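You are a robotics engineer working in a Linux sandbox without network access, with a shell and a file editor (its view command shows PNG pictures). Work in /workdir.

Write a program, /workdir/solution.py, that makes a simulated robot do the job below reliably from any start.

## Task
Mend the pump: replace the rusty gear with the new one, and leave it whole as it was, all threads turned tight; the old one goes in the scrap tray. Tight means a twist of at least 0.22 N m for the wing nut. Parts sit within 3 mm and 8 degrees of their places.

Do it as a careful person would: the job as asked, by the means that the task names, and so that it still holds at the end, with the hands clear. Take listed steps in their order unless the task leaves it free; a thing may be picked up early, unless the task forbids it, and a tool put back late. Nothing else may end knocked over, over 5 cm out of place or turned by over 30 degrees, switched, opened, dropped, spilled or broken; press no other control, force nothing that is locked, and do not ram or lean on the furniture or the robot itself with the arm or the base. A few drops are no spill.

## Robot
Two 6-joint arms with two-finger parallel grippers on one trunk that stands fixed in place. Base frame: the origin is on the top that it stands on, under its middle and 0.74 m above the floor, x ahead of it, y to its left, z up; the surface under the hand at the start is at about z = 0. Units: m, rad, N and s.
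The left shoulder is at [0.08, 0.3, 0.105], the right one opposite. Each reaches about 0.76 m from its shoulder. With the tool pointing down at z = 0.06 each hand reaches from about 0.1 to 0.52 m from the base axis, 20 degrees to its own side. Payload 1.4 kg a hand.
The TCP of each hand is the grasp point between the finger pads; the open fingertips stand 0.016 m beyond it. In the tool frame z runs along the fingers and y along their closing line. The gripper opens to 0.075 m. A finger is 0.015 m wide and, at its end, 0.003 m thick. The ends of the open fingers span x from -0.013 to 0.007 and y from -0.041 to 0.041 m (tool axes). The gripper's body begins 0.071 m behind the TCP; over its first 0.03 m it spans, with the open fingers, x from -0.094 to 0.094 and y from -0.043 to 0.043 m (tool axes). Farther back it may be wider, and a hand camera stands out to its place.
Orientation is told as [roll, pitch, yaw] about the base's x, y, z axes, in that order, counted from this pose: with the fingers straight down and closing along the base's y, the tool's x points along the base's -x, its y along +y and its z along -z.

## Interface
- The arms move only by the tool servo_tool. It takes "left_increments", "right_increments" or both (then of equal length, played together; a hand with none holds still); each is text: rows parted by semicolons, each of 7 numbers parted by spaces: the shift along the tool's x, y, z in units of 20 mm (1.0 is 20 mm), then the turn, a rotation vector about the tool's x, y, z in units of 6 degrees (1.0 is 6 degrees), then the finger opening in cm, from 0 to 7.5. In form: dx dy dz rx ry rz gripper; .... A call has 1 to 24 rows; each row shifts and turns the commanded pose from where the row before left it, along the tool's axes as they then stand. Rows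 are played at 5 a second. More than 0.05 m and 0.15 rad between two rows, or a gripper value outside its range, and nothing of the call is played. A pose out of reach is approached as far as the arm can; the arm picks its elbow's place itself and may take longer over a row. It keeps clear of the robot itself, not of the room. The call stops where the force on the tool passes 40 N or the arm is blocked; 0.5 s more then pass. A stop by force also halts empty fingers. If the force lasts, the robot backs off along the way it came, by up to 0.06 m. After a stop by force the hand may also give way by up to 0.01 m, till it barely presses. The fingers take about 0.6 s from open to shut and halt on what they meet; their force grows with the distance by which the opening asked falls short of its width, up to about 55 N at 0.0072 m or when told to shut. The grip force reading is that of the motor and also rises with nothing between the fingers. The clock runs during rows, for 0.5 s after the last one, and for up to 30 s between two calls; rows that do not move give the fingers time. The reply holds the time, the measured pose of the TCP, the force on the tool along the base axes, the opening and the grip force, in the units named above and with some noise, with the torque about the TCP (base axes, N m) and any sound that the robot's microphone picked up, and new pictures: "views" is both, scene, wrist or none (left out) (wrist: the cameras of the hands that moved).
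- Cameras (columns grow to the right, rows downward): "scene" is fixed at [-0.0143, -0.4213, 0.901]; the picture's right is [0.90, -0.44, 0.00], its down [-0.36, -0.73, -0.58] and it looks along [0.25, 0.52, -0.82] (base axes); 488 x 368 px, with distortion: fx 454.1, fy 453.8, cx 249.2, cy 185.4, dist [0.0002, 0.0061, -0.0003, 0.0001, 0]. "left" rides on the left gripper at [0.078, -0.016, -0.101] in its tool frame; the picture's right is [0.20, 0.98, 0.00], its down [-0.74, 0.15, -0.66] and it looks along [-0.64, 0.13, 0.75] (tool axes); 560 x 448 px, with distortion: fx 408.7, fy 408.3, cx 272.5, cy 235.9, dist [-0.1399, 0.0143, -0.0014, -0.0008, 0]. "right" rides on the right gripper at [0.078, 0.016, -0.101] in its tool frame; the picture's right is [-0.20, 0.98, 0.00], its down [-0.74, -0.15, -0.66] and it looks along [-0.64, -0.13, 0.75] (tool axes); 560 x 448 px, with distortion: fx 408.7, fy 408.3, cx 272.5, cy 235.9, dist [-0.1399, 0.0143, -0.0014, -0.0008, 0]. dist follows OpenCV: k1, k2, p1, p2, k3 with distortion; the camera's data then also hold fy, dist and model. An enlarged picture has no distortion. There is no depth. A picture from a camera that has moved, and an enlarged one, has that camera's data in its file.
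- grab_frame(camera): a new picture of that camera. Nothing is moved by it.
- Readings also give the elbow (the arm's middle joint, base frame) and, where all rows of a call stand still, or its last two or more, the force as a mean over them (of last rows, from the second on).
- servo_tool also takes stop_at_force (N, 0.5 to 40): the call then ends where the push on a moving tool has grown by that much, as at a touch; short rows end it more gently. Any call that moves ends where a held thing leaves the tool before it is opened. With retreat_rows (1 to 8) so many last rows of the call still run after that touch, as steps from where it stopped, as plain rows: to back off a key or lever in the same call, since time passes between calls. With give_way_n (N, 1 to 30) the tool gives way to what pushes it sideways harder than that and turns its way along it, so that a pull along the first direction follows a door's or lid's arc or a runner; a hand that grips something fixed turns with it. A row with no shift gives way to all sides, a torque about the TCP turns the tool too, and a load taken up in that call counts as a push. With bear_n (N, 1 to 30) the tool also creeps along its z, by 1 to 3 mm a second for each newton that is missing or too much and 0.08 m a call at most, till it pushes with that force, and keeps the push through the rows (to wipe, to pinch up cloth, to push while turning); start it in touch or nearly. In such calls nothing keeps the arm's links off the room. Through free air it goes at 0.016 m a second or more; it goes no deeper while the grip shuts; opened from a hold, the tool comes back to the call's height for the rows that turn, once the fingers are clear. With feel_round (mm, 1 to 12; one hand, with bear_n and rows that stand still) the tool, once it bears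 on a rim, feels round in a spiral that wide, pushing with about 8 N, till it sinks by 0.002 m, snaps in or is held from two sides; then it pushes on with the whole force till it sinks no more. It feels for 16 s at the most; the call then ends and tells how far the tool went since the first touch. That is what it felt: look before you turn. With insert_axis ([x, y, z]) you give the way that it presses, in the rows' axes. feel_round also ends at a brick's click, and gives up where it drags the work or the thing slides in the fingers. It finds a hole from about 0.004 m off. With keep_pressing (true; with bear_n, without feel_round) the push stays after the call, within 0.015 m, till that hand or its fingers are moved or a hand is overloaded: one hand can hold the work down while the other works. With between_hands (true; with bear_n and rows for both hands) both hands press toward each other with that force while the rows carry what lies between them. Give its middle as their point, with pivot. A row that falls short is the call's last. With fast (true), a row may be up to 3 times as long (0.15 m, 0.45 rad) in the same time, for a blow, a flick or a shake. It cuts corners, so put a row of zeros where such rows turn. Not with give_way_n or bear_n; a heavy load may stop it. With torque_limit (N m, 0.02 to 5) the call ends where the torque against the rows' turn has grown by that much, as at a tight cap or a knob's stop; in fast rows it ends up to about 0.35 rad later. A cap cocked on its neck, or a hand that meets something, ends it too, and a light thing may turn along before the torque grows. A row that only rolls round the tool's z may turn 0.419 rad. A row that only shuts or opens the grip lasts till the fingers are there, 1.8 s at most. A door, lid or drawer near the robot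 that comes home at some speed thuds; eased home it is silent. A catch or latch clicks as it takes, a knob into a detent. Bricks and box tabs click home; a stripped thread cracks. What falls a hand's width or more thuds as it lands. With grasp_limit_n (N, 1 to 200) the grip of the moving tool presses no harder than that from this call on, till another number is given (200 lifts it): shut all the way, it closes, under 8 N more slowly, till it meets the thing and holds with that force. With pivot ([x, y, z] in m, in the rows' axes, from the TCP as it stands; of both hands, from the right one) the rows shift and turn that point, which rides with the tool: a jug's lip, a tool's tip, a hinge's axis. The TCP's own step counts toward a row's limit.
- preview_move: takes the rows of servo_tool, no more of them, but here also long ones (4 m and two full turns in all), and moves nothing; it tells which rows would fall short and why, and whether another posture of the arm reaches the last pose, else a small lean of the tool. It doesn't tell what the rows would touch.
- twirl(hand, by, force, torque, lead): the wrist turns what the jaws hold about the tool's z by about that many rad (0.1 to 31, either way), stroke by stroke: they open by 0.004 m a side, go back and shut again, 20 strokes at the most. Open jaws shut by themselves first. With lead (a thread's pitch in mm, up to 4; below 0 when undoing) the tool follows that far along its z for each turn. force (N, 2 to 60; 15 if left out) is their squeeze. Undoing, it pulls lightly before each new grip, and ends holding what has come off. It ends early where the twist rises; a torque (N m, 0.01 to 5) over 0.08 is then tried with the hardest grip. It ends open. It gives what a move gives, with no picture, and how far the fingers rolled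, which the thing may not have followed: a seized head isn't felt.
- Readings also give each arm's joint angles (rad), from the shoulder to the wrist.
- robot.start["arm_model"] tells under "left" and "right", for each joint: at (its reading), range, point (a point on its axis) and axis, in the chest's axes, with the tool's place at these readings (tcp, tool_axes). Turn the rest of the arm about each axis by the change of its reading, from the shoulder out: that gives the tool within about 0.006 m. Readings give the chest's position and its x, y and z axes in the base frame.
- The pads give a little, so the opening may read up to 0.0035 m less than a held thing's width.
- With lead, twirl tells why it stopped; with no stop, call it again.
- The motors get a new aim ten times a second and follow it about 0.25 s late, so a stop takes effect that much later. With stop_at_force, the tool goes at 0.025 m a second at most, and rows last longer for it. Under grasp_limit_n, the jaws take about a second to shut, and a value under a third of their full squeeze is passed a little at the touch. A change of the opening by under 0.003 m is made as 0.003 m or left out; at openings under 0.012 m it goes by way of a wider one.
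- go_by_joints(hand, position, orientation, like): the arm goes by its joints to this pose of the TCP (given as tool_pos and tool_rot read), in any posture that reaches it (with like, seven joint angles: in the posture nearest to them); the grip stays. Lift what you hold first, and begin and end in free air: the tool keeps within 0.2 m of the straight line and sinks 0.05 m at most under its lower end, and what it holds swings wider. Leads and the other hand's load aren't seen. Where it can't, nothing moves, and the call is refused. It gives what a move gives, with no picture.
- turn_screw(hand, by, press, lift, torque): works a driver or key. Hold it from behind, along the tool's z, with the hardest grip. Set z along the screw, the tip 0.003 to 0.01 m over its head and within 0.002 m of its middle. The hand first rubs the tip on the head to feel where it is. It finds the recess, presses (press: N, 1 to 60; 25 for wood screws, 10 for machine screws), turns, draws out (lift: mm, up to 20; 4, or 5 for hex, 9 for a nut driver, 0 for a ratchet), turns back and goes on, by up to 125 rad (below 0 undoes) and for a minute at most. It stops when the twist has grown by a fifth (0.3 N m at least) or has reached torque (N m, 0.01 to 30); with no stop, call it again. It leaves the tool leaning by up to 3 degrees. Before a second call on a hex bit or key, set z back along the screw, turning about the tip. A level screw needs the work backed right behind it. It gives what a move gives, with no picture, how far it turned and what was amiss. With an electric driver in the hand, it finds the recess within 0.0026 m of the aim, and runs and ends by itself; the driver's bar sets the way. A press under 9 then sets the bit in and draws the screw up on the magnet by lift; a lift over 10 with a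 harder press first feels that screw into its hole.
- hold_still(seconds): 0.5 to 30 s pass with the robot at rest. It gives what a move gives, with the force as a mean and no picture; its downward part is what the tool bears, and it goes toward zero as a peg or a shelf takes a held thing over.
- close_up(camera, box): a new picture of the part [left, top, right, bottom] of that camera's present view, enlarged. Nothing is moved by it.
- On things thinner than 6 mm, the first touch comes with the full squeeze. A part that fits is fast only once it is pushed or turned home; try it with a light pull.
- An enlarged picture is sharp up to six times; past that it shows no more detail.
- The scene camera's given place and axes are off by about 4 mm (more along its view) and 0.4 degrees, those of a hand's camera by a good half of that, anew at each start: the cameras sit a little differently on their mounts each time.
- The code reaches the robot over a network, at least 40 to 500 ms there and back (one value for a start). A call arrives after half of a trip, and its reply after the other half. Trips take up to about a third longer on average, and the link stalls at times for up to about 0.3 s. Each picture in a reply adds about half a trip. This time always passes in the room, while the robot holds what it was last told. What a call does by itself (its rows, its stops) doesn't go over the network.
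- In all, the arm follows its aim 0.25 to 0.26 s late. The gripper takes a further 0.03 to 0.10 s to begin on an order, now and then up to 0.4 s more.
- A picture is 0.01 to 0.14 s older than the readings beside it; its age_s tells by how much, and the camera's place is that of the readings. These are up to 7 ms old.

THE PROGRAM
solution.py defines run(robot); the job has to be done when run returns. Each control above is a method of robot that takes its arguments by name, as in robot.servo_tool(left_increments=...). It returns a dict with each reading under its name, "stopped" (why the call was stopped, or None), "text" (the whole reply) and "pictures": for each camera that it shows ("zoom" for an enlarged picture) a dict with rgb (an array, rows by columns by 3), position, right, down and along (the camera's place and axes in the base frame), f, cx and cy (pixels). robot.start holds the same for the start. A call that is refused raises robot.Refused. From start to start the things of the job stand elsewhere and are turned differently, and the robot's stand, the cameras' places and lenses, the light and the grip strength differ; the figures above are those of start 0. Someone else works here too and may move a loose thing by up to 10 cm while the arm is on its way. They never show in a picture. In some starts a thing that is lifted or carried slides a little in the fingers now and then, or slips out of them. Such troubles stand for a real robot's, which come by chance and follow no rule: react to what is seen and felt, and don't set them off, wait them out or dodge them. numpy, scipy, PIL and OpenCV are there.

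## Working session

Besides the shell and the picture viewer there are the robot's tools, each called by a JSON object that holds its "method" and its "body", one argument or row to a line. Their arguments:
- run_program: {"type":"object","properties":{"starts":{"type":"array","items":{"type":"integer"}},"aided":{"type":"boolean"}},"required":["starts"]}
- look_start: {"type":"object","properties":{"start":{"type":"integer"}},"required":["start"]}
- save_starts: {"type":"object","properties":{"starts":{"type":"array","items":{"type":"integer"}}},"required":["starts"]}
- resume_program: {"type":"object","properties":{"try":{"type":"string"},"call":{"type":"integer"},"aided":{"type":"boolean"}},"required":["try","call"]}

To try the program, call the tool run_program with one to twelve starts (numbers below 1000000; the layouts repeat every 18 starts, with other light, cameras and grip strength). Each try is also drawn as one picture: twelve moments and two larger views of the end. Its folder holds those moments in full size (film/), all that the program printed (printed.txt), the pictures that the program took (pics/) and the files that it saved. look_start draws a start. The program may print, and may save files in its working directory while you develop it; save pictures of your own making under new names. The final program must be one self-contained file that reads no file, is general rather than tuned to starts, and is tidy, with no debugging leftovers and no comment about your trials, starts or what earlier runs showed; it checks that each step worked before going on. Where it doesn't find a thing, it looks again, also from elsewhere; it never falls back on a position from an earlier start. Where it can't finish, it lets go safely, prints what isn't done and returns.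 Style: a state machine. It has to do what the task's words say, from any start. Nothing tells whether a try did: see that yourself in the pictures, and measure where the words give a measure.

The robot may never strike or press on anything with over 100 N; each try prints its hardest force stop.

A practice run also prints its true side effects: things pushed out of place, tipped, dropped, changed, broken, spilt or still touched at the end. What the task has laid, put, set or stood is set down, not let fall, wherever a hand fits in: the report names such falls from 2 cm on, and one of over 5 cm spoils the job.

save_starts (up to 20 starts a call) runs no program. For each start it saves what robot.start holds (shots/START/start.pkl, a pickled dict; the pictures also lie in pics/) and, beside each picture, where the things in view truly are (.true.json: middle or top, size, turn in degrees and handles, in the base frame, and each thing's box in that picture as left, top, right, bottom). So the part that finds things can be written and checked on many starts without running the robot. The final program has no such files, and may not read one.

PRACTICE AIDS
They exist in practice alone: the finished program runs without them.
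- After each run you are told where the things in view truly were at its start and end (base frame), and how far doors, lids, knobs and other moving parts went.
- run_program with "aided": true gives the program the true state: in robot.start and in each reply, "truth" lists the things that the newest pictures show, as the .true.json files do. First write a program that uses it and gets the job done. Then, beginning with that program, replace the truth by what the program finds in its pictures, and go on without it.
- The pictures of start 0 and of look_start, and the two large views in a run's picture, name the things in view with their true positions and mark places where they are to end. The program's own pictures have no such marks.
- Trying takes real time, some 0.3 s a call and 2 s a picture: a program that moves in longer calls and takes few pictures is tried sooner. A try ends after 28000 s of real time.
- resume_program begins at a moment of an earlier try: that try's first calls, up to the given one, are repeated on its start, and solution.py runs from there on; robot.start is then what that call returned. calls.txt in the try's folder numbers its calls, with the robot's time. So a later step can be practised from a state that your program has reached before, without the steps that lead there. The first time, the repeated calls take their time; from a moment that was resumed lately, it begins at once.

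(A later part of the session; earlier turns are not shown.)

```bash
cd /workdir; cat src/d_arm.py src/e_hand.py; cat tmp/p15.py; cat dev/dv.py
```

```text
# ---------------------------------------------------------------- the arms

class Chain:
    """Kinematics of one arm (a swivel, three parallel hinges, a side hinge and a roll) from its description."""

    def __init__(self, start, hand):
        model, chest = start['arm_model'][hand], np.array(start['chest position'])
        self.joints = [i for i, axis in enumerate(model['axis']) if norm(axis) > 0.5]
        self.rest, self.limits = np.array(model['at'])[self.joints], np.array(model['range'])[self.joints]
        self.points, self.axes = np.array(model['point'])[self.joints] + chest, unit(model['axis'])[self.joints]
        u, _, v = np.linalg.svd(np.array(model['tool_axes']).T)
        self.tool = frame(model['tcp'] + chest, u @ v)
        askew = np.arcsin(self.axes[5] @ self.axes[3]) * np.sign(np.cross(self.axes[5], self.axes[4]) @ self.axes[3])
        square = nudged(np.eye(4), np.r_[0, 0, 0, self.axes[4] * askew], self.points[4])
        self.axes[5], self.points[5] = square[:3, :3] @ self.axes[5], apply(square, self.points[5])
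        self.tool, self.rest[4] = square @ self.tool, self.rest[4] + askew
        self.base = self.points[0] * (1, 1, 0)
        self.wrist = self.points[5] + self.axes[5] * ((self.points[4] - self.points[5]) @ self.axes[5])
        side = self.axes[4] * np.sign(self.axes[4, 0])
        self.wrist_axes = np.array([side, self.axes[1], np.cross(side, self.axes[1])]).T

    def forward(self, q):
        """The tool's pose, its Jacobian and the joints' places."""
        R, t, axes, points = np.eye(3), np.zeros(3), [], []
        for axis, point, angle in zip(self.axes, self.points, q - self.rest):
            axes.append(R @ axis)
            points.append(R @ point + t)
            step = turn(axis * angle)
            t, R = t + R @ (point - step @ point), R @ step
        pose, axes, points = frame(t, R) @ self.tool, np.array(axes), np.array(points)
        return pose, np.vstack([np.cross(axes, pose[:3, 3] - points).T, axes.T]), points

    def bearing(self, point):
        return float(np.arctan2(point[1] - self.base[1], point[0] - self.base[0]))

    def in_plane(self, point):
        return complex(norm((point - self.base)[:2]), point[2])

    def solve(self, pose):
        """Joint angles for a pose, elbow up and whatever the limits; None if it is too far away."""
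        move = pose @ inv(self.tool)
        wrist = apply(move, self.wrist)
        swivel = self.bearing(wrist) - self.bearing(self.wrist)
        R = self.wrist_axes.T @ about_z(-swivel) @ move[:3, :3] @ self.wrist_axes
        pitch, roll = np.arctan2(R[0, 2], R[2, 2]), np.arctan2(R[1, 0], R[1, 1])
        side = np.arcsin(np.clip(-R[1, 2], -1, 1))
        shoulder, elbow, hinge = (self.in_plane(point) for point in self.points[1:4])
        upper, fore = elbow - shoulder, hinge - elbow
        span = self.in_plane(wrist) - (self.in_plane(self.wrist) - hinge) * np.exp(-1j * pitch) - shoulder
        cosine = (abs(upper) ** 2 + abs(span) ** 2 - abs(fore) ** 2) / (2 * abs(upper) * abs(span))
        if abs(cosine) > 0.995:
            return None
        lifted = abs(upper) * np.exp(1j * (np.angle(span) + np.arccos(cosine)))
        first, second = np.angle(upper / lifted), np.angle(fore / (span - lifted))
        signs = np.sign([self.axes[0, 2], 1, 1, 1, self.axes[4, 0], self.axes[5, 2]])
        return self.rest + signs * (swivel, first, second - first, pitch - second, side, roll)

    def slack(self, q):
        """How far the tightest joint is from its end, in rad; below 0 if out of reach."""
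        return -1.0 if q is None else float(np.minimum(q - self.limits[:, 0], self.limits[:, 1] - q).min())


def tool_pose(position, yaw, lean=0.0):
    """Fingers down and turned by yaw; lean tips them away from the hand's camera."""
    return frame(position, about_z(yaw) @ about_y(-lean) @ FINGERS_DOWN)


def measure_mount(picture, tool, opening):
    """Where a hand's camera truly sits in the tool frame, from the fingers' outline in its picture."""
    view, fingers = View(picture), finger_model(opening)
    view.pose = inv(tool) @ view.pose
    view.hidden[int(0.83 * view.height):] = True
    start, _ = slide(view, fingers, np.eye(4), 9 * MM)
    fit = refine(view, fingers, start, spread(3, 0.2), reaches=(14, 8, 4, 2.5, 2.5), prior=np.eye(4))
    return inv(fit.pose) @ view.pose if fit.holds else view.pose


WIDE, PADS, ROOM = 75 * MM, (0, 0, 11 * MM), 0.05


class Hand:
    """An arm with its gripper and camera. It takes and gives true poses, and learns what its readings are off by.

    errors holds six joint offsets, a shift of the base, a shift of the tool, and what is left at this posture.
    dead_ends holds the postures to which no clear way was found.
    """
    LOCAL = spread(0.9, 0.3)

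    def __init__(self, robot, side):
        self.robot, self.side = robot, side
        self.chain = Chain(robot.start, side)
        self.errors, self.read, self.dead_ends = np.zeros(18), None, []
        self.note(robot.start)
        self.aim, self.trim, self.sag, self.opening = self.read, np.zeros(6), 0.0, min(self.width, WIDE)
        self.mount = measure_mount(robot.start['pictures'][side], self.read, self.width)
        joints, shifts = np.multiply((1, 0.9, 0.7, 2.2, 1.7, 3), DEG), np.multiply((8, 8, 3, 1.3, 1, 1), MM)
        roots = np.diag(np.r_[joints, shifts, np.zeros(6)])
        roots[6:9, :6] = -self.slopes()[:3, :6] @ roots[:6, :6]
        self.doubt = roots @ roots.T
        self.doubt[12:, 12:] = self.LOCAL
        self.errors[8:10] = -2 * MM, -1.9 * MM

    def note(self, reply):
        def value(name):
            return np.array(reply[self.side + '_' + name])
        before = self.read
        self.read = frame(value('tool_pos'), Rotation.from_euler('xyz', value('tool_rot')).as_matrix() @ FINGERS_DOWN)
        self.angles = self.chain.solve(self.read)
        if self.angles is None:
            self.angles = value('joint angles')[self.chain.joints]
        self.width, self.force, self.torque = float(value('width')), value('force'), value('ft_torque')
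        self.stopped, self.picture = reply.get('stopped'), reply.get('pictures', {}).get(self.side)
        self.touched = "on the row's line" in (self.stopped or '')
        if before is not None:
            way = gap(before, self.read)
            kept = 0.9 * np.exp(-norm(way[:3]) / 0.15 - norm(way[3:]) / 1.5)
            self.errors[12:] *= kept
            self.doubt[12:] *= kept
            self.doubt[:, 12:] *= kept
            self.doubt[12:, 12:] += (1 - kept ** 2) * self.LOCAL

    def pose_at(self, angles):
        T = self.chain.forward(angles + self.errors[:6])[0]
        T = shifted(T, self.errors[6:9] + T[:3, :3] @ self.errors[9:12])
        return nudged(T, self.errors[12:], T[:3, 3])

    @property
    def pose(self):
        return self.pose_at(self.angles)

    @property
    def aimed(self):
        """The joint angles that the arm was last sent to."""
        angles = self.chain.solve(nudged(self.aim, -self.trim, self.aim[:3, 3]))
        return self.angles if angles is None else angles

    @property
    def goal(self):
        return self.pose_at(self.aimed)

    def angles_for(self, pose):
        T = nudged(pose, -self.errors[12:], pose[:3, 3])
        angles = self.chain.solve(shifted(T, -self.errors[6:9] - T[:3, :3] @ self.errors[9:12]))
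        return None if angles is None else angles - self.errors[:6]

    def bulk(self, angles):
        """Points round the forearm and the wrist's motors at a posture."""
        elbow, hinge, side = self.chain.forward(angles)[2][2:5]
        centres, radii = np.vstack([np.linspace(elbow, hinge, 9), side]), np.r_[np.full(8, 26), 38, 56] * MM
        return (centres[:, None] + radii[:, None, None] * SIGHTS[100::4]).reshape(-1, 3)

    def room(self, *poses):
        """How far the joints stay from their ends at all these poses; below 0 if one is out of reach."""
        return min(self.chain.slack(self.angles_for(pose)) for pose in poses)

    def shyness(self, angles):
        """How many dead ends lie near a posture, the nearer counting more."""
        return sum(max(1 - norm(angles - other) / 1.2, 0) for other in self.dead_ends)

    def within_reach(self, pose, lean=28, inward=0.3, room=ROOM, pivot=PADS):
        """This pose or else one that leans outward, and then is drawn in, as little as will do; None if none does."""
        outward = unit((pose[:3, 3] - self.chain.base) * (1, 1, 0))
        changes = [(angle, inward and max(angle - 20, 0) * 5 * MM) for angle in range(lean)]
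        for angle, drawn in changes + [(lean, drawn) for drawn in np.arange(0.04, inward, 0.012)]:
            other = nudged(pose, np.r_[-outward * drawn, np.cross(outward, UP) * angle * DEG], apply(pose, pivot))
            if self.room(other) >= room:
                return other
        return None

    def facing(self, point, yaw, distance):
        """A pose from which the camera has a point well in view, that far beyond the fingers."""
        ahead = np.array([-0.25, 0, 1]) * distance
        pose = tool_pose(point, yaw) @ frame(-ahead)
        eased = self.within_reach(pose, pivot=ahead)
        return pose if eased is None else eased

    def withdrawn(self, angles, height, reach=np.inf):
        """This posture with the tool raised to at least that height and drawn in to at most that reach."""
        pose = self.pose_at(angles)
        out = (pose[:3, 3] - self.chain.base) * (1, 1, 0)
        shift = UP * max(height - pose[2, 3], 0) - unit(out) * max(norm(out) - reach, 0)
        other = self.within_reach(shifted(pose, shift)) if norm(shift) > 4 * MM else None
        return angles if other is None else self.angles_for(other)

    def posture(self, bearing, reach, height, roll, lean):
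        """Joint angles from the tool's place round the arm's foot; the angles, in degrees, count outward."""
        bearing, roll = np.multiply((bearing, roll), np.sign(self.chain.base[1]) * DEG)
        R = about_z(bearing) @ about_y(-lean * DEG) @ about_z(roll) @ FINGERS_DOWN
        return self.chain.solve(frame(self.chain.base + about_z(bearing) @ (reach, 0, height), R))

    def slopes(self):
        """How the true pose changes with the errors."""
        T, jacobian, _ = self.chain.forward(self.angles + self.errors[:6])
        return np.hstack([jacobian, np.eye(6)[:, :3], np.vstack([T[:3, :3], np.zeros((3, 3))]), np.eye(6)])

    def snapshot(self):
        """The camera's present picture with the readings that go with it."""
        if self.picture is None:
            self.picture = self.robot.grab_frame(camera=self.side)['pictures'][self.side]
        return self.picture, self.angles, self.width

    def view(self, snapshot=None):
        picture, angles, width = snapshot or self.snapshot()
        view, pose = View(picture), self.pose_at(angles)
        view.pose = pose @ self.mount
        view.hidden[int(0.83 * view.height):] = True
        hide(view, finger_model(width), pose, 4)
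        return view

    def sight(self, model, pose, others=()):
        """Correct the errors by a look at something whose pose is known; tells whether it was seen."""
        view, slopes, here = self.view(), self.slopes(), self.pose
        doubt = slopes @ self.doubt @ slopes.T
        middle = np.mean([prism.middle for prism in model], 0)
        distance = norm(apply(pose, middle) - here[:3, 3])
        span = 3 * np.sqrt(np.trace(doubt[:3, :3]) + np.trace(doubt[3:, 3:]) * distance ** 2)
        start, _ = slide(view, model, pose, span + 3 * MM, others, middle)
        fit = refine(view, model, start, doubt, apply(inv(pose), here[:3, 3]), others, (12, 8, 5, 3, 2.5), pose)
        if fit.score < 0.38 or fit.edges < 60:
            return False
        gain = self.doubt @ slopes.T @ np.linalg.inv(doubt)
        self.errors += gain @ gap(here, pose @ inv(fit.pose) @ here)
        self.doubt += gain @ (fit.doubt - doubt) @ gain.T
        return True

    def play(self, steps, look=False, **options):
        """Play steps of (joint angles, opening); None keeps either as it is. Tells why it stopped, if it did."""
        rows, longest = [(self.aim, self.opening)], np.array([48 * MM, 0.145]) * (3 if options.get('fast') else 1)
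        for angles, opening in steps:
            before, held = rows[-1]
            aim = before if angles is None else self.chain.forward(angles)[0]
            aims = self.line(before, aim if angles is None else nudged(aim, self.trim, aim[:3, 3]), *longest)
            rows += [(aim, held if opening is None else float(np.clip(opening, 0, WIDE))) for aim in aims]
        for first in range(1, len(rows), 24):
            more = first + 24 < len(rows)
            reached = self.send(rows[first:first + 24], **options, **({'views': 'wrist'} if look and not more else {}))
            if more and not reached:
                return self.stopped or 'the arm fell short'
        return self.stopped if steps else None

    def send(self, rows, **options):
        """One call with rows of (aim, opening); tells whether all were played in full."""
        aims, lines = [self.aim, *(aim for aim, _ in rows)], []
        for before, (aim, opening) in zip(aims, rows):
            move = inv(before) @ aim
            numbers = np.r_[move[:3, 3] / 0.02, turn_vector(move[:3, :3]) / (6 * DEG), opening * 100]
            lines.append(' '.join(f'{number:.5f}' for number in numbers))
        reply = self.robot.servo_tool(**{self.side + '_increments': ';'.join(lines)}, **options)
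        self.note(reply)
        self.aim, self.opening = rows[-1]
        short = bool(self.stopped) or 'out of reach' in reply['text']
        if self.touched:
            way = unit(aims[-1][:3, 3] - aims[0][:3, 3])
            self.aim = min(aims, key=lambda aim: norm(gap(aim, self.read) * (1, 1, 1, 0.1, 0.1, 0.1)))
            self.aim = shifted(self.aim, way * (way @ (self.read - self.aim)[:3, 3]))
        elif short or 'bear_n' in options:
            self.aim = self.read
        return not short

    def steps(self, poses, opening=None):
        """Steps through these poses, each brought within the joints' ranges."""
        steps = []
        for pose in poses:
            eased = self.within_reach(pose, 10, 0, ROOM / 2)
            angles = self.angles_for(pose if eased is None else eased)
            if angles is not None:
                steps.append((np.clip(angles, self.chain.limits[:, 0] + 0.02, self.chain.limits[:, 1] - 0.02), opening))
        return steps

    def line(self, start, end, stride=25 * MM, angle=0.1):
        way = gap(start, end)
        count = int(np.ceil(max(norm(way[:3]) / stride, norm(way[3:]) / angle, 1)))
        return [blend(start, end, (i + 1) / count) for i in range(count)]

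    def sweep(self, start, end):
        """Joint angles for rows that go evenly from one posture to another."""
        count = 1
        while True:
            way = np.linspace(start, end, count + 1)
            poses = [self.chain.forward(angles)[0] for angles in way]
            moves = np.array([gap(a, b) for a, b in zip(poses, poses[1:])])
            excess = (np.linalg.norm(moves.reshape(-1, 2, 3), axis=2) / (0.032, 0.12)).max()
            if excess <= 1:
                return list(way[1:])
            count = int(count * excess) + 1

    def move(self, pose, opening=None, stride=25 * MM, **options):
        return self.play(self.steps(self.line(self.goal, pose, stride), opening), **options)

    def settle(self, pose, within=0.8 * MM, tries=3):
        """Go to a pose close by, and aim off for what the soft joints leave undone; back off at a touch."""
        for _ in range(tries):
            miss = gap(self.pose, pose)
            if norm(miss[:3]) < within and norm(miss[3:]) < within / 0.08:
                break
            goal, trim, force = self.goal, self.trim, self.force
            self.trim = trim + gap(self.pose, goal)
            if self.play(self.steps(self.line(goal, pose))) or norm(self.force - force) > 16:
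                self.trim = trim
                self.play(self.steps([goal]))
                break

    def press(self, pose, force):
        """Go straight toward a pose till something is in the way; tells how far short of it the tool stays.

        The joints' friction feels like a touch too, so a touch counts only if a harder push gains nothing.
        """
        way, short = unit((pose - self.pose)[:3, 3]), np.inf
        for push in force + np.array([0, 4, 4, 5, 6, 7]):
            self.move(pose, stride=2.5 * MM, stop_at_force=float(push))
            before, short = short, way @ (pose - self.pose)[:3, 3]
            if not self.touched or before - short < 1.2 * MM:
                break
        return short

    def relax(self):
        """Stop pushing down."""
        if self.goal[2, 3] < self.pose[2, 3]:
            self.move(shifted(self.goal, UP * (self.pose - self.goal)[2, 3]))

    def bear(self, sag):
        """Allow for a load that pulls the arm down by so much, and bends it in a way not yet seen."""
        self.doubt[12:, 12:] += self.LOCAL * abs(sag - self.sag) / (5 * MM)
        self.trim, self.sag = self.trim + np.r_[UP * (sag - self.sag), 0, 0, 0], sag

    def regain(self):
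        """In free air: if the arm stands far from its aim or its goal, take where it stands for the aim."""
        miss = gap(self.read, self.aim)
        if norm(miss[:3]) > 12 * MM or norm(miss[3:]) > 2 * DEG or norm(gap(self.pose, self.goal)[:3]) > 9 * MM:
            self.aim, self.trim = self.read, np.r_[UP * self.sag, 0, 0, 0]

    def grip(self, opening, rows=2, **options):
        return self.play([(None, opening)] * rows, **options)
exec(open('/workdir/dev/dv.py').read())
j=job_of('030_start87',265); B=j.bench; p=j.part; m=j.move; h=m.hand
for k in range(6):
    t=time.time(); ok=B.aim(m,B.relief(p))
    over=B.way_out(m,m.goal,m.place)[-1]; end=h.within_reach(over); rel=B.relief()
    pts=np.vstack([hand_shell(round(h.width+2*MM,3)),apply(inv(m.grip),p.shell)])
    way=Route(h,rel,pts).rows(h.angles_for(end))
    print(ok,show(m.goal),round(heading(m.goal@m.grip)/DEG),round(m.cost,1),h.angles_for(end),way and len(way),'%.1fs'%(time.time()-t))
    if way: break
    h.dead_ends.append(h.angles_for(end))
j=job_of('030_start87',249); B=j.bench; p=B.new
p.pose=flat(108.2*MM,179.2*MM,17*MM,0)@np.eye(4)
j2=job_of('030_start87',265); p.pose=p.resting(j2.part.pose); p.place='table'; print(show(p.pose))
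for k in range(2):
    t=time.time(); m=B.plan(p,'pump'); print(m and (m.hand.side,m.place,show(m.goal),tilt_of(m.goal)/DEG,m.cost),time.time()-t)
    m.hand.dead_ends.append(m.hand.angles_for(m.goal@m.grip))
import pickle, sys, json, glob, time
for _f in sorted(glob.glob('/workdir/src/[a-y]_*.py')): exec(compile(open(_f).read(),_f,'exec'))
sys.path.insert(0,'/workdir/dev')
from mont import mont
np.set_printoptions(precision=4, suppress=True, linewidth=170)
def overlay(view,bodies,s=1,box=None,cols=((0,255,0),(255,0,255),(0,255,255),(255,255,0)),clip=True):
    im=cv2.resize(view.rgb[:,:,::-1],None,fx=s,fy=s,interpolation=cv2.INTER_CUBIC)
    for k,(m,p) in enumerate(bodies):
        o=Outline(view,m,p,bodies[:k]+bodies[k+1:],most=3000,clip=clip)
        for u in o.at(p): cv2.circle(im,tuple(np.round(((u+.5)*s-.5)*16).astype(int)),10,cols[k%len(cols)],-1,cv2.LINE_AA,4)
    if box is not None: im=im[max(0,int(box[1]*s)):int(box[3]*s),max(0,int(box[0]*s)):int(box[2]*s)]
    return im
from scipy.spatial import cKDTree
def calibrate(items,d,free,iters=5,reach=(6,4,3,2.5,2.5),dprior=3.0,verbose=True):
    """items: dicts view, build(d)->model, pose, doubt, pivot, group (shared correction in the model's outer frame), others"""
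    d=dict(d); n=len(free)
    for it in items: it.setdefault('prior',it['pose'].copy())
    for k in range(iters):
        rc=reach[min(k,len(reach)-1)]
        groups={}
        for i,it in enumerate(items): groups.setdefault(it.get('group',i),len(groups))
        N=n+6*len(groups); A=np.zeros((N,N)); b=np.zeros(N); tot=[]; done=set()
        for i,it in enumerate(items):
            v,pose=it['view'],it['pose']; ot=it.get('others',())
            o=Outline(v,it['build'](d),pose,ot,most=5000)
            if len(o)<8: continue
            off,w=o.matches(pose,rc); here=o.at(pose); c=apply(pose,it['pivot'])
            J=np.zeros((len(o),N)); g=n+6*groups[it.get('group',i)]
            for j,st in enumerate(np.eye(6)*1e-5): J[:,g+j]=((o.at(nudged(pose,st,c))-here)*o.normals).sum(1)/1e-5
            key=np.c_[here,o.normals[:,0]**2*8,o.normals[:,0]*o.normals[:,1]*16,o.owner*50,o.points*1500]
            for j,f in enumerate(free):
                e=dict(d); e[f]+=.15; o2=Outline(v,it['build'](e),pose,ot,most=5000); h2=o2.at(pose)
                dist,ix=cKDTree(np.c_[h2,o2.normals[:,0]**2*8,o2.normals[:,0]*o2.normals[:,1]*16,o2.owner*50,o2.points*1500]).query(key)
                nn=unit(o.normals+o2.normals[ix]*np.sign((o.normals*o2.normals[ix]).sum(1))[:,None])
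                x=((h2[ix]-here)*nn).sum(1)/.15; J[:,j]=np.where((dist<6)&(np.abs(x)<8),x,0)
            w=w/(1+(off/(.35*rc))**2)**2/4
            A+=J.T@(J*w[:,None]); b+=J.T@(w*off); tot.append((o.scores([pose],.8)[0],np.sqrt((w*off**2).sum()/w.sum())))
            if g not in done:
                done.add(g); S=np.diag(1/np.array(it['doubt'])**2); A[g:g+6,g:g+6]+=S
                b[g:g+6]+=S@np.r_[apply(it['prior'],it['pivot'])-c,gap(pose,it['prior'])[3:]]
        A[:n,:n]+=np.eye(n)/dprior**2; A+=np.eye(N)*1e-9
        x=np.linalg.solve(A,b)
        for j,f in enumerate(free): d[f]+=np.clip(x[j],-3,3)
        for i,it in enumerate(items):
            g=n+6*groups[it.get('group',i)]; it['pose']=nudged(it['pose'],x[g:g+6],apply(it['pose'],it['pivot']))
        if verbose: print(k,np.mean(tot,0))
    sd=np.sqrt(np.diag(np.linalg.inv(A))[:n])
    print({f:'%.2f+-%.2f'%(d[f],s) for f,s in zip(free,sd)})
    return d
def readT(r,h): return frame(r[h+'_tool_pos'],Rotation.from_euler('xyz',r[h+'_tool_rot']).as_matrix()@FINGERS_DOWN)
class Fake:
    def __init__(s,start): s.start=start
_START=pickle.load(open('/workdir/shots/1/start.pkl','rb'))
def load(run):
    d=sorted(glob.glob('/workdir/runs/'+run))[-1]; L=pickle.load(open(d+'/log.pkl','rb'))
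    return [e for e in L if 'picture' in e], L[-1]
def ev(e):
    p=dict(e['picture']); p['rgb']=cv2.imdecode(p['rgb'],1); v=View(p); v.pose=e['pose']@e['mount']; v.hidden[int(.83*v.height):]=True; hide(v,finger_model(e['width']),e['pose'],4); return v
_H=[]
def bench_of(e):
    if not _H: _H.extend(Hand(Fake(_START),s) for s in ('right','left'))
    B=Bench(_H)
    for t,(pose,place) in zip((B.pump,B.tray,*B.parts),e['things']):
        t.pose=pose
        if place: t.place=place
    return B
def crop(v,im,X,half,s):
    u=v.project(np.array(X)); x,y=int(np.clip(u[0],half,v.width-half)),int(np.clip(u[1],half,v.height-half))
    return im[int((y-half)*s):int((y+half)*s),int((x-half)*s):int((x+half)*s)]
def pair(v,model,pose,X,half=90,s=2):
    return [crop(v,cv2.resize(v.rgb[:,:,::-1],None,fx=s,fy=s,interpolation=cv2.INTER_CUBIC),X,half,s),crop(v,overlay(v,[(model,pose)],s),X,half,s)]

import builtins,gzip
def job_of(run,call=None):
    d=sorted(glob.glob('/workdir/runs/'+run))[-1]; fs=sorted(glob.glob(d+'/job*.gz'),key=lambda f:int(f.split('job')[-1].split('.')[0]))
    builtins.CLASSES=globals(); j=pickle.load(gzip.open(fs[0] if call is None else d+'/job%d.pkl.gz'%call))
    for h in j.hands: h.__dict__.setdefault('dead_ends',[])
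    return j
def show(T): return '(%.0f %.0f %.0f)'%tuple(T[:3,3]*1e3)
Job.g=None
```

```bash
cd /workdir; export OMP_NUM_THREADS=1; ls runs/031_start315/ | head -60; tail -40 runs/031_start315/log.txt
```

```text
calls.txt
film
film.png
job398.pkl.gz
job404.pkl.gz
job409.pkl.gz
job414.pkl.gz
job419.pkl.gz
job429.pkl.gz
job465.pkl.gz
job489.pkl.gz
log.pkl
log.txt
pics
printed.txt
solution.py
 #470 r t1388 n13 [211.8 -200.1 196.6] y96.8 t13.2 lag[1.7 -0.6 -5.7] F[-0.8 -0.8 -3.0] Tz-0.02 w0.0/0  
 #471 r t1389 n6 [151.8 -187.8 199.7] y133.5 t25.5 lag[0.3 -0.2 -4.8] F[1.1 0.5 0.6] Tz0.01 w0.0/0  
 #472 r t1392 n10 [177.2 17.0 192.2] y69.5 t15.4 lag[-1.4 -1.9 -7.0] F[-1.2 -1.3 -1.0] Tz0.02 w0.0/0  
    sight True 0.64/618 [-0.4 -0.0 0.1 -0.0 0.0 0.2]
 #473 r t1394 n7 [218.2 -2.3 185.1] y111.9 t20.3 lag[0.1 -1.0 -6.4] F[-0.1 0.5 0.5] Tz-0.03 w0.0/0  
    sight True 0.64/556 [0.4 0.5 -0.1 -0.1 0.0 -0.0]
 #474 r t1398 n13 [137.5 30.3 180.7] y25.0 t19.7 lag[2.0 -1.9 -7.0] F[2.1 2.8 1.6] Tz0.03 w0.0/0  
    sight True 0.66/636 [0.4 -0.2 0.1 0.0 -0.0 -0.1]
 #475 r t1400 n7 [179.6 18.5 162.6] y68.7 t5.9 lag[0.8 -0.3 -5.6] F[-1.4 -4.7 -2.9] Tz-0.02 w0.0/0  
    sight True 0.63/700 [-0.5 0.2 -0.1 0.0 0.0 -0.0]
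 #476 r t1402 n6 [124.2 -130.1 174.5] y69.0 t7.5 lag[1.6 1.5 -5.5] F[1.6 1.6 2.5] Tz-0.03 w0.0/0  
 #477 r t1405 n15 [196.2 -385.9 175.9] y-28.8 t6.6 lag[-0.0 -1.7 -3.7] F[0.4 0.4 1.7] Tz-0.02 w0.0/0  
 #478 l t1406 n2 [250.3 417.8 186.5] y38.6 t10.4 lag[1.8 1.0 -0.4] F[-1.3 -1.3 -2.1] Tz0.01 w0.0/0  
 #479 l t1410 n16 [217.2 473.9 258.7] y140.5 t24.0 lag[3.1 1.3 -0.7] F[0.7 0.6 0.9] Tz-0.01 w0.0/0  
 #480 l t1412 n9 [276.1 254.5 208.0] y81.2 t11.9 lag[3.9 0.0 -0.3] F[-1.2 -0.6 -1.1] Tz0.01 w0.0/0  
 #481 l t1416 n12 [229.5 351.7 195.2] y1.4 t11.3 lag[2.5 -0.6 -1.3] F[1.6 -0.4 1.1] Tz0.00 w0.0/0  
 #482 l t1419 n13 [204.8 222.9 194.1] y-87.7 t11.3 lag[3.0 -0.6 -1.3] F[0.7 0.0 1.5] Tz-0.03 w0.0/0  
 #483 l t1421 n6 [148.6 218.0 191.9] y-125.3 t23.2 lag[2.1 -1.4 -2.1] F[0.8 0.0 1.8] Tz-0.03 w0.0/0  
 #484 l t1424 n14 [183.3 178.9 195.1] y-36.4 t13.8 lag[2.7 1.8 -2.0] F[-0.4 0.1 0.4] Tz-0.02 w0.0/0  
    sight True 0.65/551 [-0.4 -0.7 0.4 -0.2 -0.0 -0.4]
 #485 l t1426 n7 [215.0 189.3 184.3] y-79.5 t19.0 lag[3.6 0.8 -0.7] F[0.8 -0.8 0.8] Tz0.01 w0.0/0  
    sight True 0.61/474 [-1.0 -0.6 0.0 -0.0 -0.1 -0.0]
 #486 l t1430 n13 [181.3 143.7 188.3] y7.0 t19.5 lag[3.8 1.3 -0.7] F[0.3 -0.6 0.0] Tz-0.02 w0.0/0  
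    sight True 0.67/512 [-0.6 -0.6 0.4 -0.1 -0.1 -0.3]
 #487 l t1432 n7 [156.5 204.7 167.8] y-35.9 t4.6 lag[4.5 -0.1 0.0] F[0.0 1.2 -0.2] Tz0.00 w0.0/0  
    sight True 0.65/645 [0.4 -0.5 0.3 -0.4 0.0 0.2]
 #488 l t1433 n1 [156.0 206.4 177.8] y-36.0 t9.1 lag[4.3 1.2 -1.9] F[-1.2 -0.1 -0.8] Tz0.08 w0.0/0  
 #489 l t1436 n11 [207.0 391.9 178.4] y38.6 t4.9 lag[1.9 0.2 1.0] F[0.7 0.2 0.9] Tz0.00 w0.0/0  
    seek wing nut [81.1 -28.7 -0.1] y95.8 t0.0 T0 3.5s
    seek wing nut [81.1 -28.7 0.0] y95.8 t0.0 T0 3.5s
CHOOSE wing nut  
WEIGH wing nut   no hand can move it
RECOVER wing nut  
CHOOSE wing nut  
WEIGH wing nut   no hand can move it
RECOVER wing nut  
CHOOSE wing nut  
FINISH wing nut  
REPORT wing nut  
cpu 374.215891751
```

```bash
cd /workdir; cat src/f_things.py | sed -n 150,344p
```

```text
            if best and best.score > 0.42 and self.backing(best, fits) > 60:
                break
        return best and best.pose

    def backing(self, fit, fits):
        """The evidence of all those fits that agree with this one."""
        return sum(other.evidence for other in fits
                   if norm((other.pose - fit.pose)[:3, 3]) < 12 * MM and norm((other.pose - fit.pose)[:3, 2]) < 0.3)


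class Hold:
    """A way to grip a part, in mm: its thickness between the pads, the opening to get at it, the point between the
    pads, and how far the fingertips go beyond that. The fingers close along the y of axes.

    grounded: the fingertips are set on the table before they shut, to catch what lies flat on it.
    """

    def __init__(self, thickness, opening, point, depth=3.6, axes=np.eye(3), grounded=False):
        self.thickness, self.opening, self.grounded = thickness * MM, opening * MM, grounded
        self.place, self.touch = frame(np.multiply(point, MM), axes), np.array([0, 0, FINGER[0][0] - depth]) * MM
        self.shut = self.thickness - 7 * MM
        self.tips = np.array([(x * MM, y * self.opening / 2, FINGER[0][0] * MM) for x in (-6, 6) for y in (-1, 1)])

    def grip(self, spin, lean):
        """The tool's pose in the part's frame."""
        return self.place @ tool_pose((0, 0, 0), spin, lean) @ frame(-self.touch)

    def squared(self, grip):
        """A grip as it is once the pads have centred the part and lie flat on it."""
        grip = inv(self.place) @ grip
        touch, closing = apply(grip, self.touch), unit(grip[:3, 1] * (1, 1, 0))
        step = np.r_[-closing * (touch @ closing), turn_vector(swing(grip[:3, 1], closing))]
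        return self.place @ nudged(grip, step, touch)


class Part(Thing):
    """A part of the pump. Its place is 'pump' (on its seat), 'table' (loose anywhere), 'tray' or 'hand'.

    seat, in mm: x and z of its foot on the pump, the height at which it first meets the pump, and that at which it
    is clear of it. holds: the first is the one for fitting it. loose, lying: its model as it looks on the table,
    and tumbled. tip: how many degrees it may lean when it is stood up. sag: how far it pulls the arm down, in mm.
    foiled, barred: the tool's poses with which it could not be taken, and the places from which it could not be
    pushed, since it was last moved.
    """
    UPRIGHT_LEANS = 0, 3, 6, 9, 12, 16, 20, 25, -5, -10
    LYING_LEANS = 0, 10, -10, 20, -20, 28, -28, 34, -34, 41, -41, 48, -48, 55, -55

    def __init__(self, name, model, looks, seat, holds, tumbles=(), loose=None, lying=None, tip=0, sag=0):
        super().__init__(name, model, looks, tumbles)
        x, z, self.entry, self.clear = np.multiply(seat, MM)
        self.seat, self.holds, self.tip, self.sag = flat(x, 0, z), holds, tip * DEG, sag * MM
        self.loose, self.lying = loose or model, lying or loose or model
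        self.round = self.period < 1
        self.spins = self.period > 0 and np.ptp(self.shell[:, 0]) < 50 * MM
        self.place, self.foiled, self.barred = 'pump', [], []

    def model_at(self, pose):
        return self.lying if lies(pose) else self.loose if self.place == 'table' else self.model

    def lose(self):
        super().lose()
        self.place = 'table'

    def silhouettes(self):
        """For each of SIGHTS, points from its middle spread evenly over its silhouette, and that one's area."""
        radius = np.linalg.norm(self.shell - self.middle, axis=1).max()
        ticks, step = np.linspace(-radius, radius, 56, retstep=True)
        fan, points, areas = unit(np.stack(np.meshgrid(ticks, ticks, [1.0]), -1).reshape(-1, 3)), [], []
        for sight in SIGHTS:
            rays = fan @ swing(UP, sight).T
            distance = np.min([prism.hit(self.middle - sight, rays)[0] for prism in self.model], 0)
            hits = np.random.default_rng(0).permutation(np.flatnonzero(distance < np.inf))
            points.append((rays * np.minimum(distance, 2)[:, None] - sight)[np.resize(hits, 90)])
            areas.append(len(hits) * step ** 2)
        return np.array(points), np.array(areas)

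    def sunk(self, ground, middles, turns):
        """How deep points all over it lie in the ground, for many places of its middle and turns."""
        points = (self.shell[::len(self.shell) // 150 + 1] - self.middle) @ turns.transpose(0, 2, 1) + middles[:, None]
        return ground[cells(points)] - points[..., 2]

    def merits(self, clues, ground, middles, turns):
        """How well its silhouettes cover the clues, less for sinking into the ground or floating over it."""
        (points, areas), sunk = self.silhouettes, self.sunk(ground, middles, turns)
        merits = -np.clip((sunk - 1.5 * MM) / (6 * MM), 0, 1).mean(1) - np.clip(-(sunk.max(1) + MM) / (25 * MM), 0, 1)
        for scan, layer in clues:
            ways = middles - scan.view.pose[:3, 3]
            sights = ((ways[:, None] @ turns)[:, 0] @ SIGHTS.T).argmax(1)
            shares = scan.read(layer, points[sights] @ turns.transpose(0, 2, 1) + middles[:, None]).mean(1)
            merits += shares * areas[sights] / areas.mean() * 0.25 ** 2 / np.maximum((ways ** 2).sum(1), 0.15 ** 2)
        return merits

    def guesses(self, clues, ground, place):
        """Poses near a place, at any slant, that match the clues: random ones, bettered by ever smaller steps."""
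        dice = np.random.default_rng(0)
        turns = Rotation.random(900, random_state=dice).as_matrix()
        turns[::2] = [about_z(dice.uniform(0, 2 * np.pi)) @ self.rests[i % len(self.rests)][:3, :3] for i in range(450)]
        middles = place + dice.normal(size=(900, 3)) * (0.15 * self.size + 3 * MM)
        middles[:, 2] += np.percentile(self.sunk(ground, middles, turns), 90, axis=1)
        brood = 1
        for count, size in zip(np.geomspace(50, 3, 16).astype(int), np.r_[np.geomspace(1, 0.15, 15), 0]):
            merits = self.merits(clues, ground, middles, turns).reshape(-1, brood)
            best = (merits.argmax(1) + brood * np.arange(len(merits)))[np.argsort(-merits.max(1))[:count]]
            brood = 24 if size else 1
            steps = dice.normal(size=(count * brood, 6)) * np.tile(np.linspace(0, size, brood), count)[:, None]
            middles = middles[best].repeat(brood, 0) + steps[:, :3] * (0.08 * self.size + 3 * MM)
            turns = Rotation.from_rotvec(0.4 * steps[:, 3:]).as_matrix() @ turns[best].repeat(brood, 0)
        flips = [np.eye(3), about_x(np.pi), about_y(np.pi), about_z(np.pi)]
        return [self.unspun(frame(middle - R @ flip @ self.middle, R @ flip)) for middle, R in zip(middles, turns)
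                for flip in flips[:1 + (len(self.rests) > 2) + 2 * (self.period > 4)]]

    def unspun(self, pose):
        """Of all the poses that look like this one, that which is most like one of its rests."""
        twins = [pose @ flat(0, 0, 0, angle) for angle in np.arange(0, 2 * np.pi - 1e-6, self.period or 2 * DEG)]
        return max(twins, key=lambda twin: max(rest[2, :3] @ twin[2, :3] for rest in self.rests))

    def is_level(self, pose):
        return max(rest[2, :3] @ pose[2, :3] for rest in self.rests) > np.cos(4 * DEG)

    def landed(self, pose, ground):
        """The pose like this one in which it rests level on the ground."""
        return self.resting(pose, float(np.percentile(ground[cells(apply(pose, self.shell))], 70, method='nearest')))

    def spot(self, view, pose, others, span, turns=(0.0,)):
        """What rests level is fitted on its floor, unless the look is too grazing to tell how far off it is."""
        model = self.model_at(pose)
        if self.is_level(pose) and (span > 12 * MM or unit(apply(pose, self.middle) - view.pose[:3, 3])[2] < -0.5):
            fit = super().spot(view, pose, others, span, turns)
            fit.pose = self.resting(fit.pose, (pose - self.resting(pose))[2, 3])
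            return fit
        start, _ = slide(view, model, pose, span, others, self.middle)
        doubt = spread(2, (0.8, 0.8, 4) if self.is_level(pose) else 5)
        return refine(view, model, start, doubt, self.middle, others, (8, 5, 3, 2.5))

    def confirm(self, pose, scans, others):
        """Fit it by turns in the views that show this pose best; gives the pose and the evidence of their edges."""
        points = apply(pose, self.shell)
        worth = {scan.view: scan.read(scan.distance > 0, points).mean() / norm(scan.view.pose[:3, 3] - points[0]) ** 2
                 for scan in scans}
        views, fits = [view for view in sorted(worth, key=worth.get)[-4:] if worth[view]], []
        for view in views * 2:
            fits.append(self.spot(view, pose, others, 4 * MM))
            pose = blend(pose, fits[-1].pose, min(fits[-1].edges / 120, 1) * (fits[-1].score > 0.2))
        chance = 0.24 if self.is_level(pose) else 0.32
        return pose, sum(max(fit.score - chance, -0.15) * fit.edges for fit in fits[len(views):])

    def seek(self, views, others, likely=1.0):
        """Its pose as these views show it, or None: the one with most edges and colour for it and fewest failures."""
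        best = None if self.failures else super().seek(views, others, likely)
        if best is not None:
            return self.landed(best, heights_of(others))
        scans, ground = [Scan(view, others) for view in views], heights_of(others)
        clues, places, tried, most = [(scan, scan.clues(self.colour)) for scan in scans], [], [], 45

        def merit(pose):
            least = 0 if self.model_at(pose)[0].mirrors else -np.inf
            return max(self.merits(clues, ground, apply(pose, [self.middle]), pose[None, :3, :3])[0], least)

        for view, place in self.leads(scans, ground, likely, 14):
            if most > 200 or len(places) > 4 or any(norm(place - other) < 0.25 * self.size for other in places):
                continue
            places.append(place)
            slanting = self.guesses(clues, ground, place)
            level = [next(self.follow(view, place, others)).pose, *slanting]
            for start in [self.landed(pose, ground) for pose in level] + slanting:
                if merit(start) > -0.5 and not any(self.apart(start, other) < 3 * MM for other in tried):
                    tried.append(start)
                    pose, evidence = self.confirm(start, scans, others)
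                    failed = sum(self.apart(pose, other) < 10 * MM for other in self.failures)
                    evidence += 80 * merit(pose) - 70 * failed
                    if evidence > most:
                        best, most = pose, evidence
        return best

    def apart(self, pose, other):
        """How far it lies in one pose from where it would in another, whatever its turn about a round axis."""
        halves = np.ptp(self.shell, axis=0) / 2 * (not self.round, not self.round, 1)
        corners, flipped = self.middle + np.vstack([np.eye(3), -np.eye(3)]) * halves, pose[:3, 2] @ other[:3, 2] < 0
        return cdist(apply(pose, corners), apply(other, corners)).min(1).max() + 0.1 * self.size * flipped

    def grips(self, pose, holds):
        """Holds and grips that come from above and close along a fairly level line, each with its kind."""
        base = pose[2, :3] if lies(pose) else UP
        bottom = min((self.shell @ base).min(), 0)
        leans = self.LYING_LEANS if lies(pose) else self.UPRIGHT_LEANS
        for hold in holds:
            up = base @ hold.place[:3, :3]
            spins = np.arange(0, 360, 15 if self.round and not lies(pose) else 180) * DEG
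            for spin in spins + np.arctan2(up[1], up[0]) * (self.round and lies(pose)):
                ahead, aside, _ = up @ about_z(spin)
                for lean in leans if abs(aside) < (0.2 if hold.grounded else 0.55) else ():
                    grip = hold.grip(spin, lean * DEG - np.arctan2(ahead, up[2]))
                    rise = max(bottom + 3.2 * MM - (apply(grip, hold.tips) @ base).min(), 0)
                    yield (hold, lean, (self.round and not lies(pose)) or spin), hold, shifted(grip, base * rise)
```

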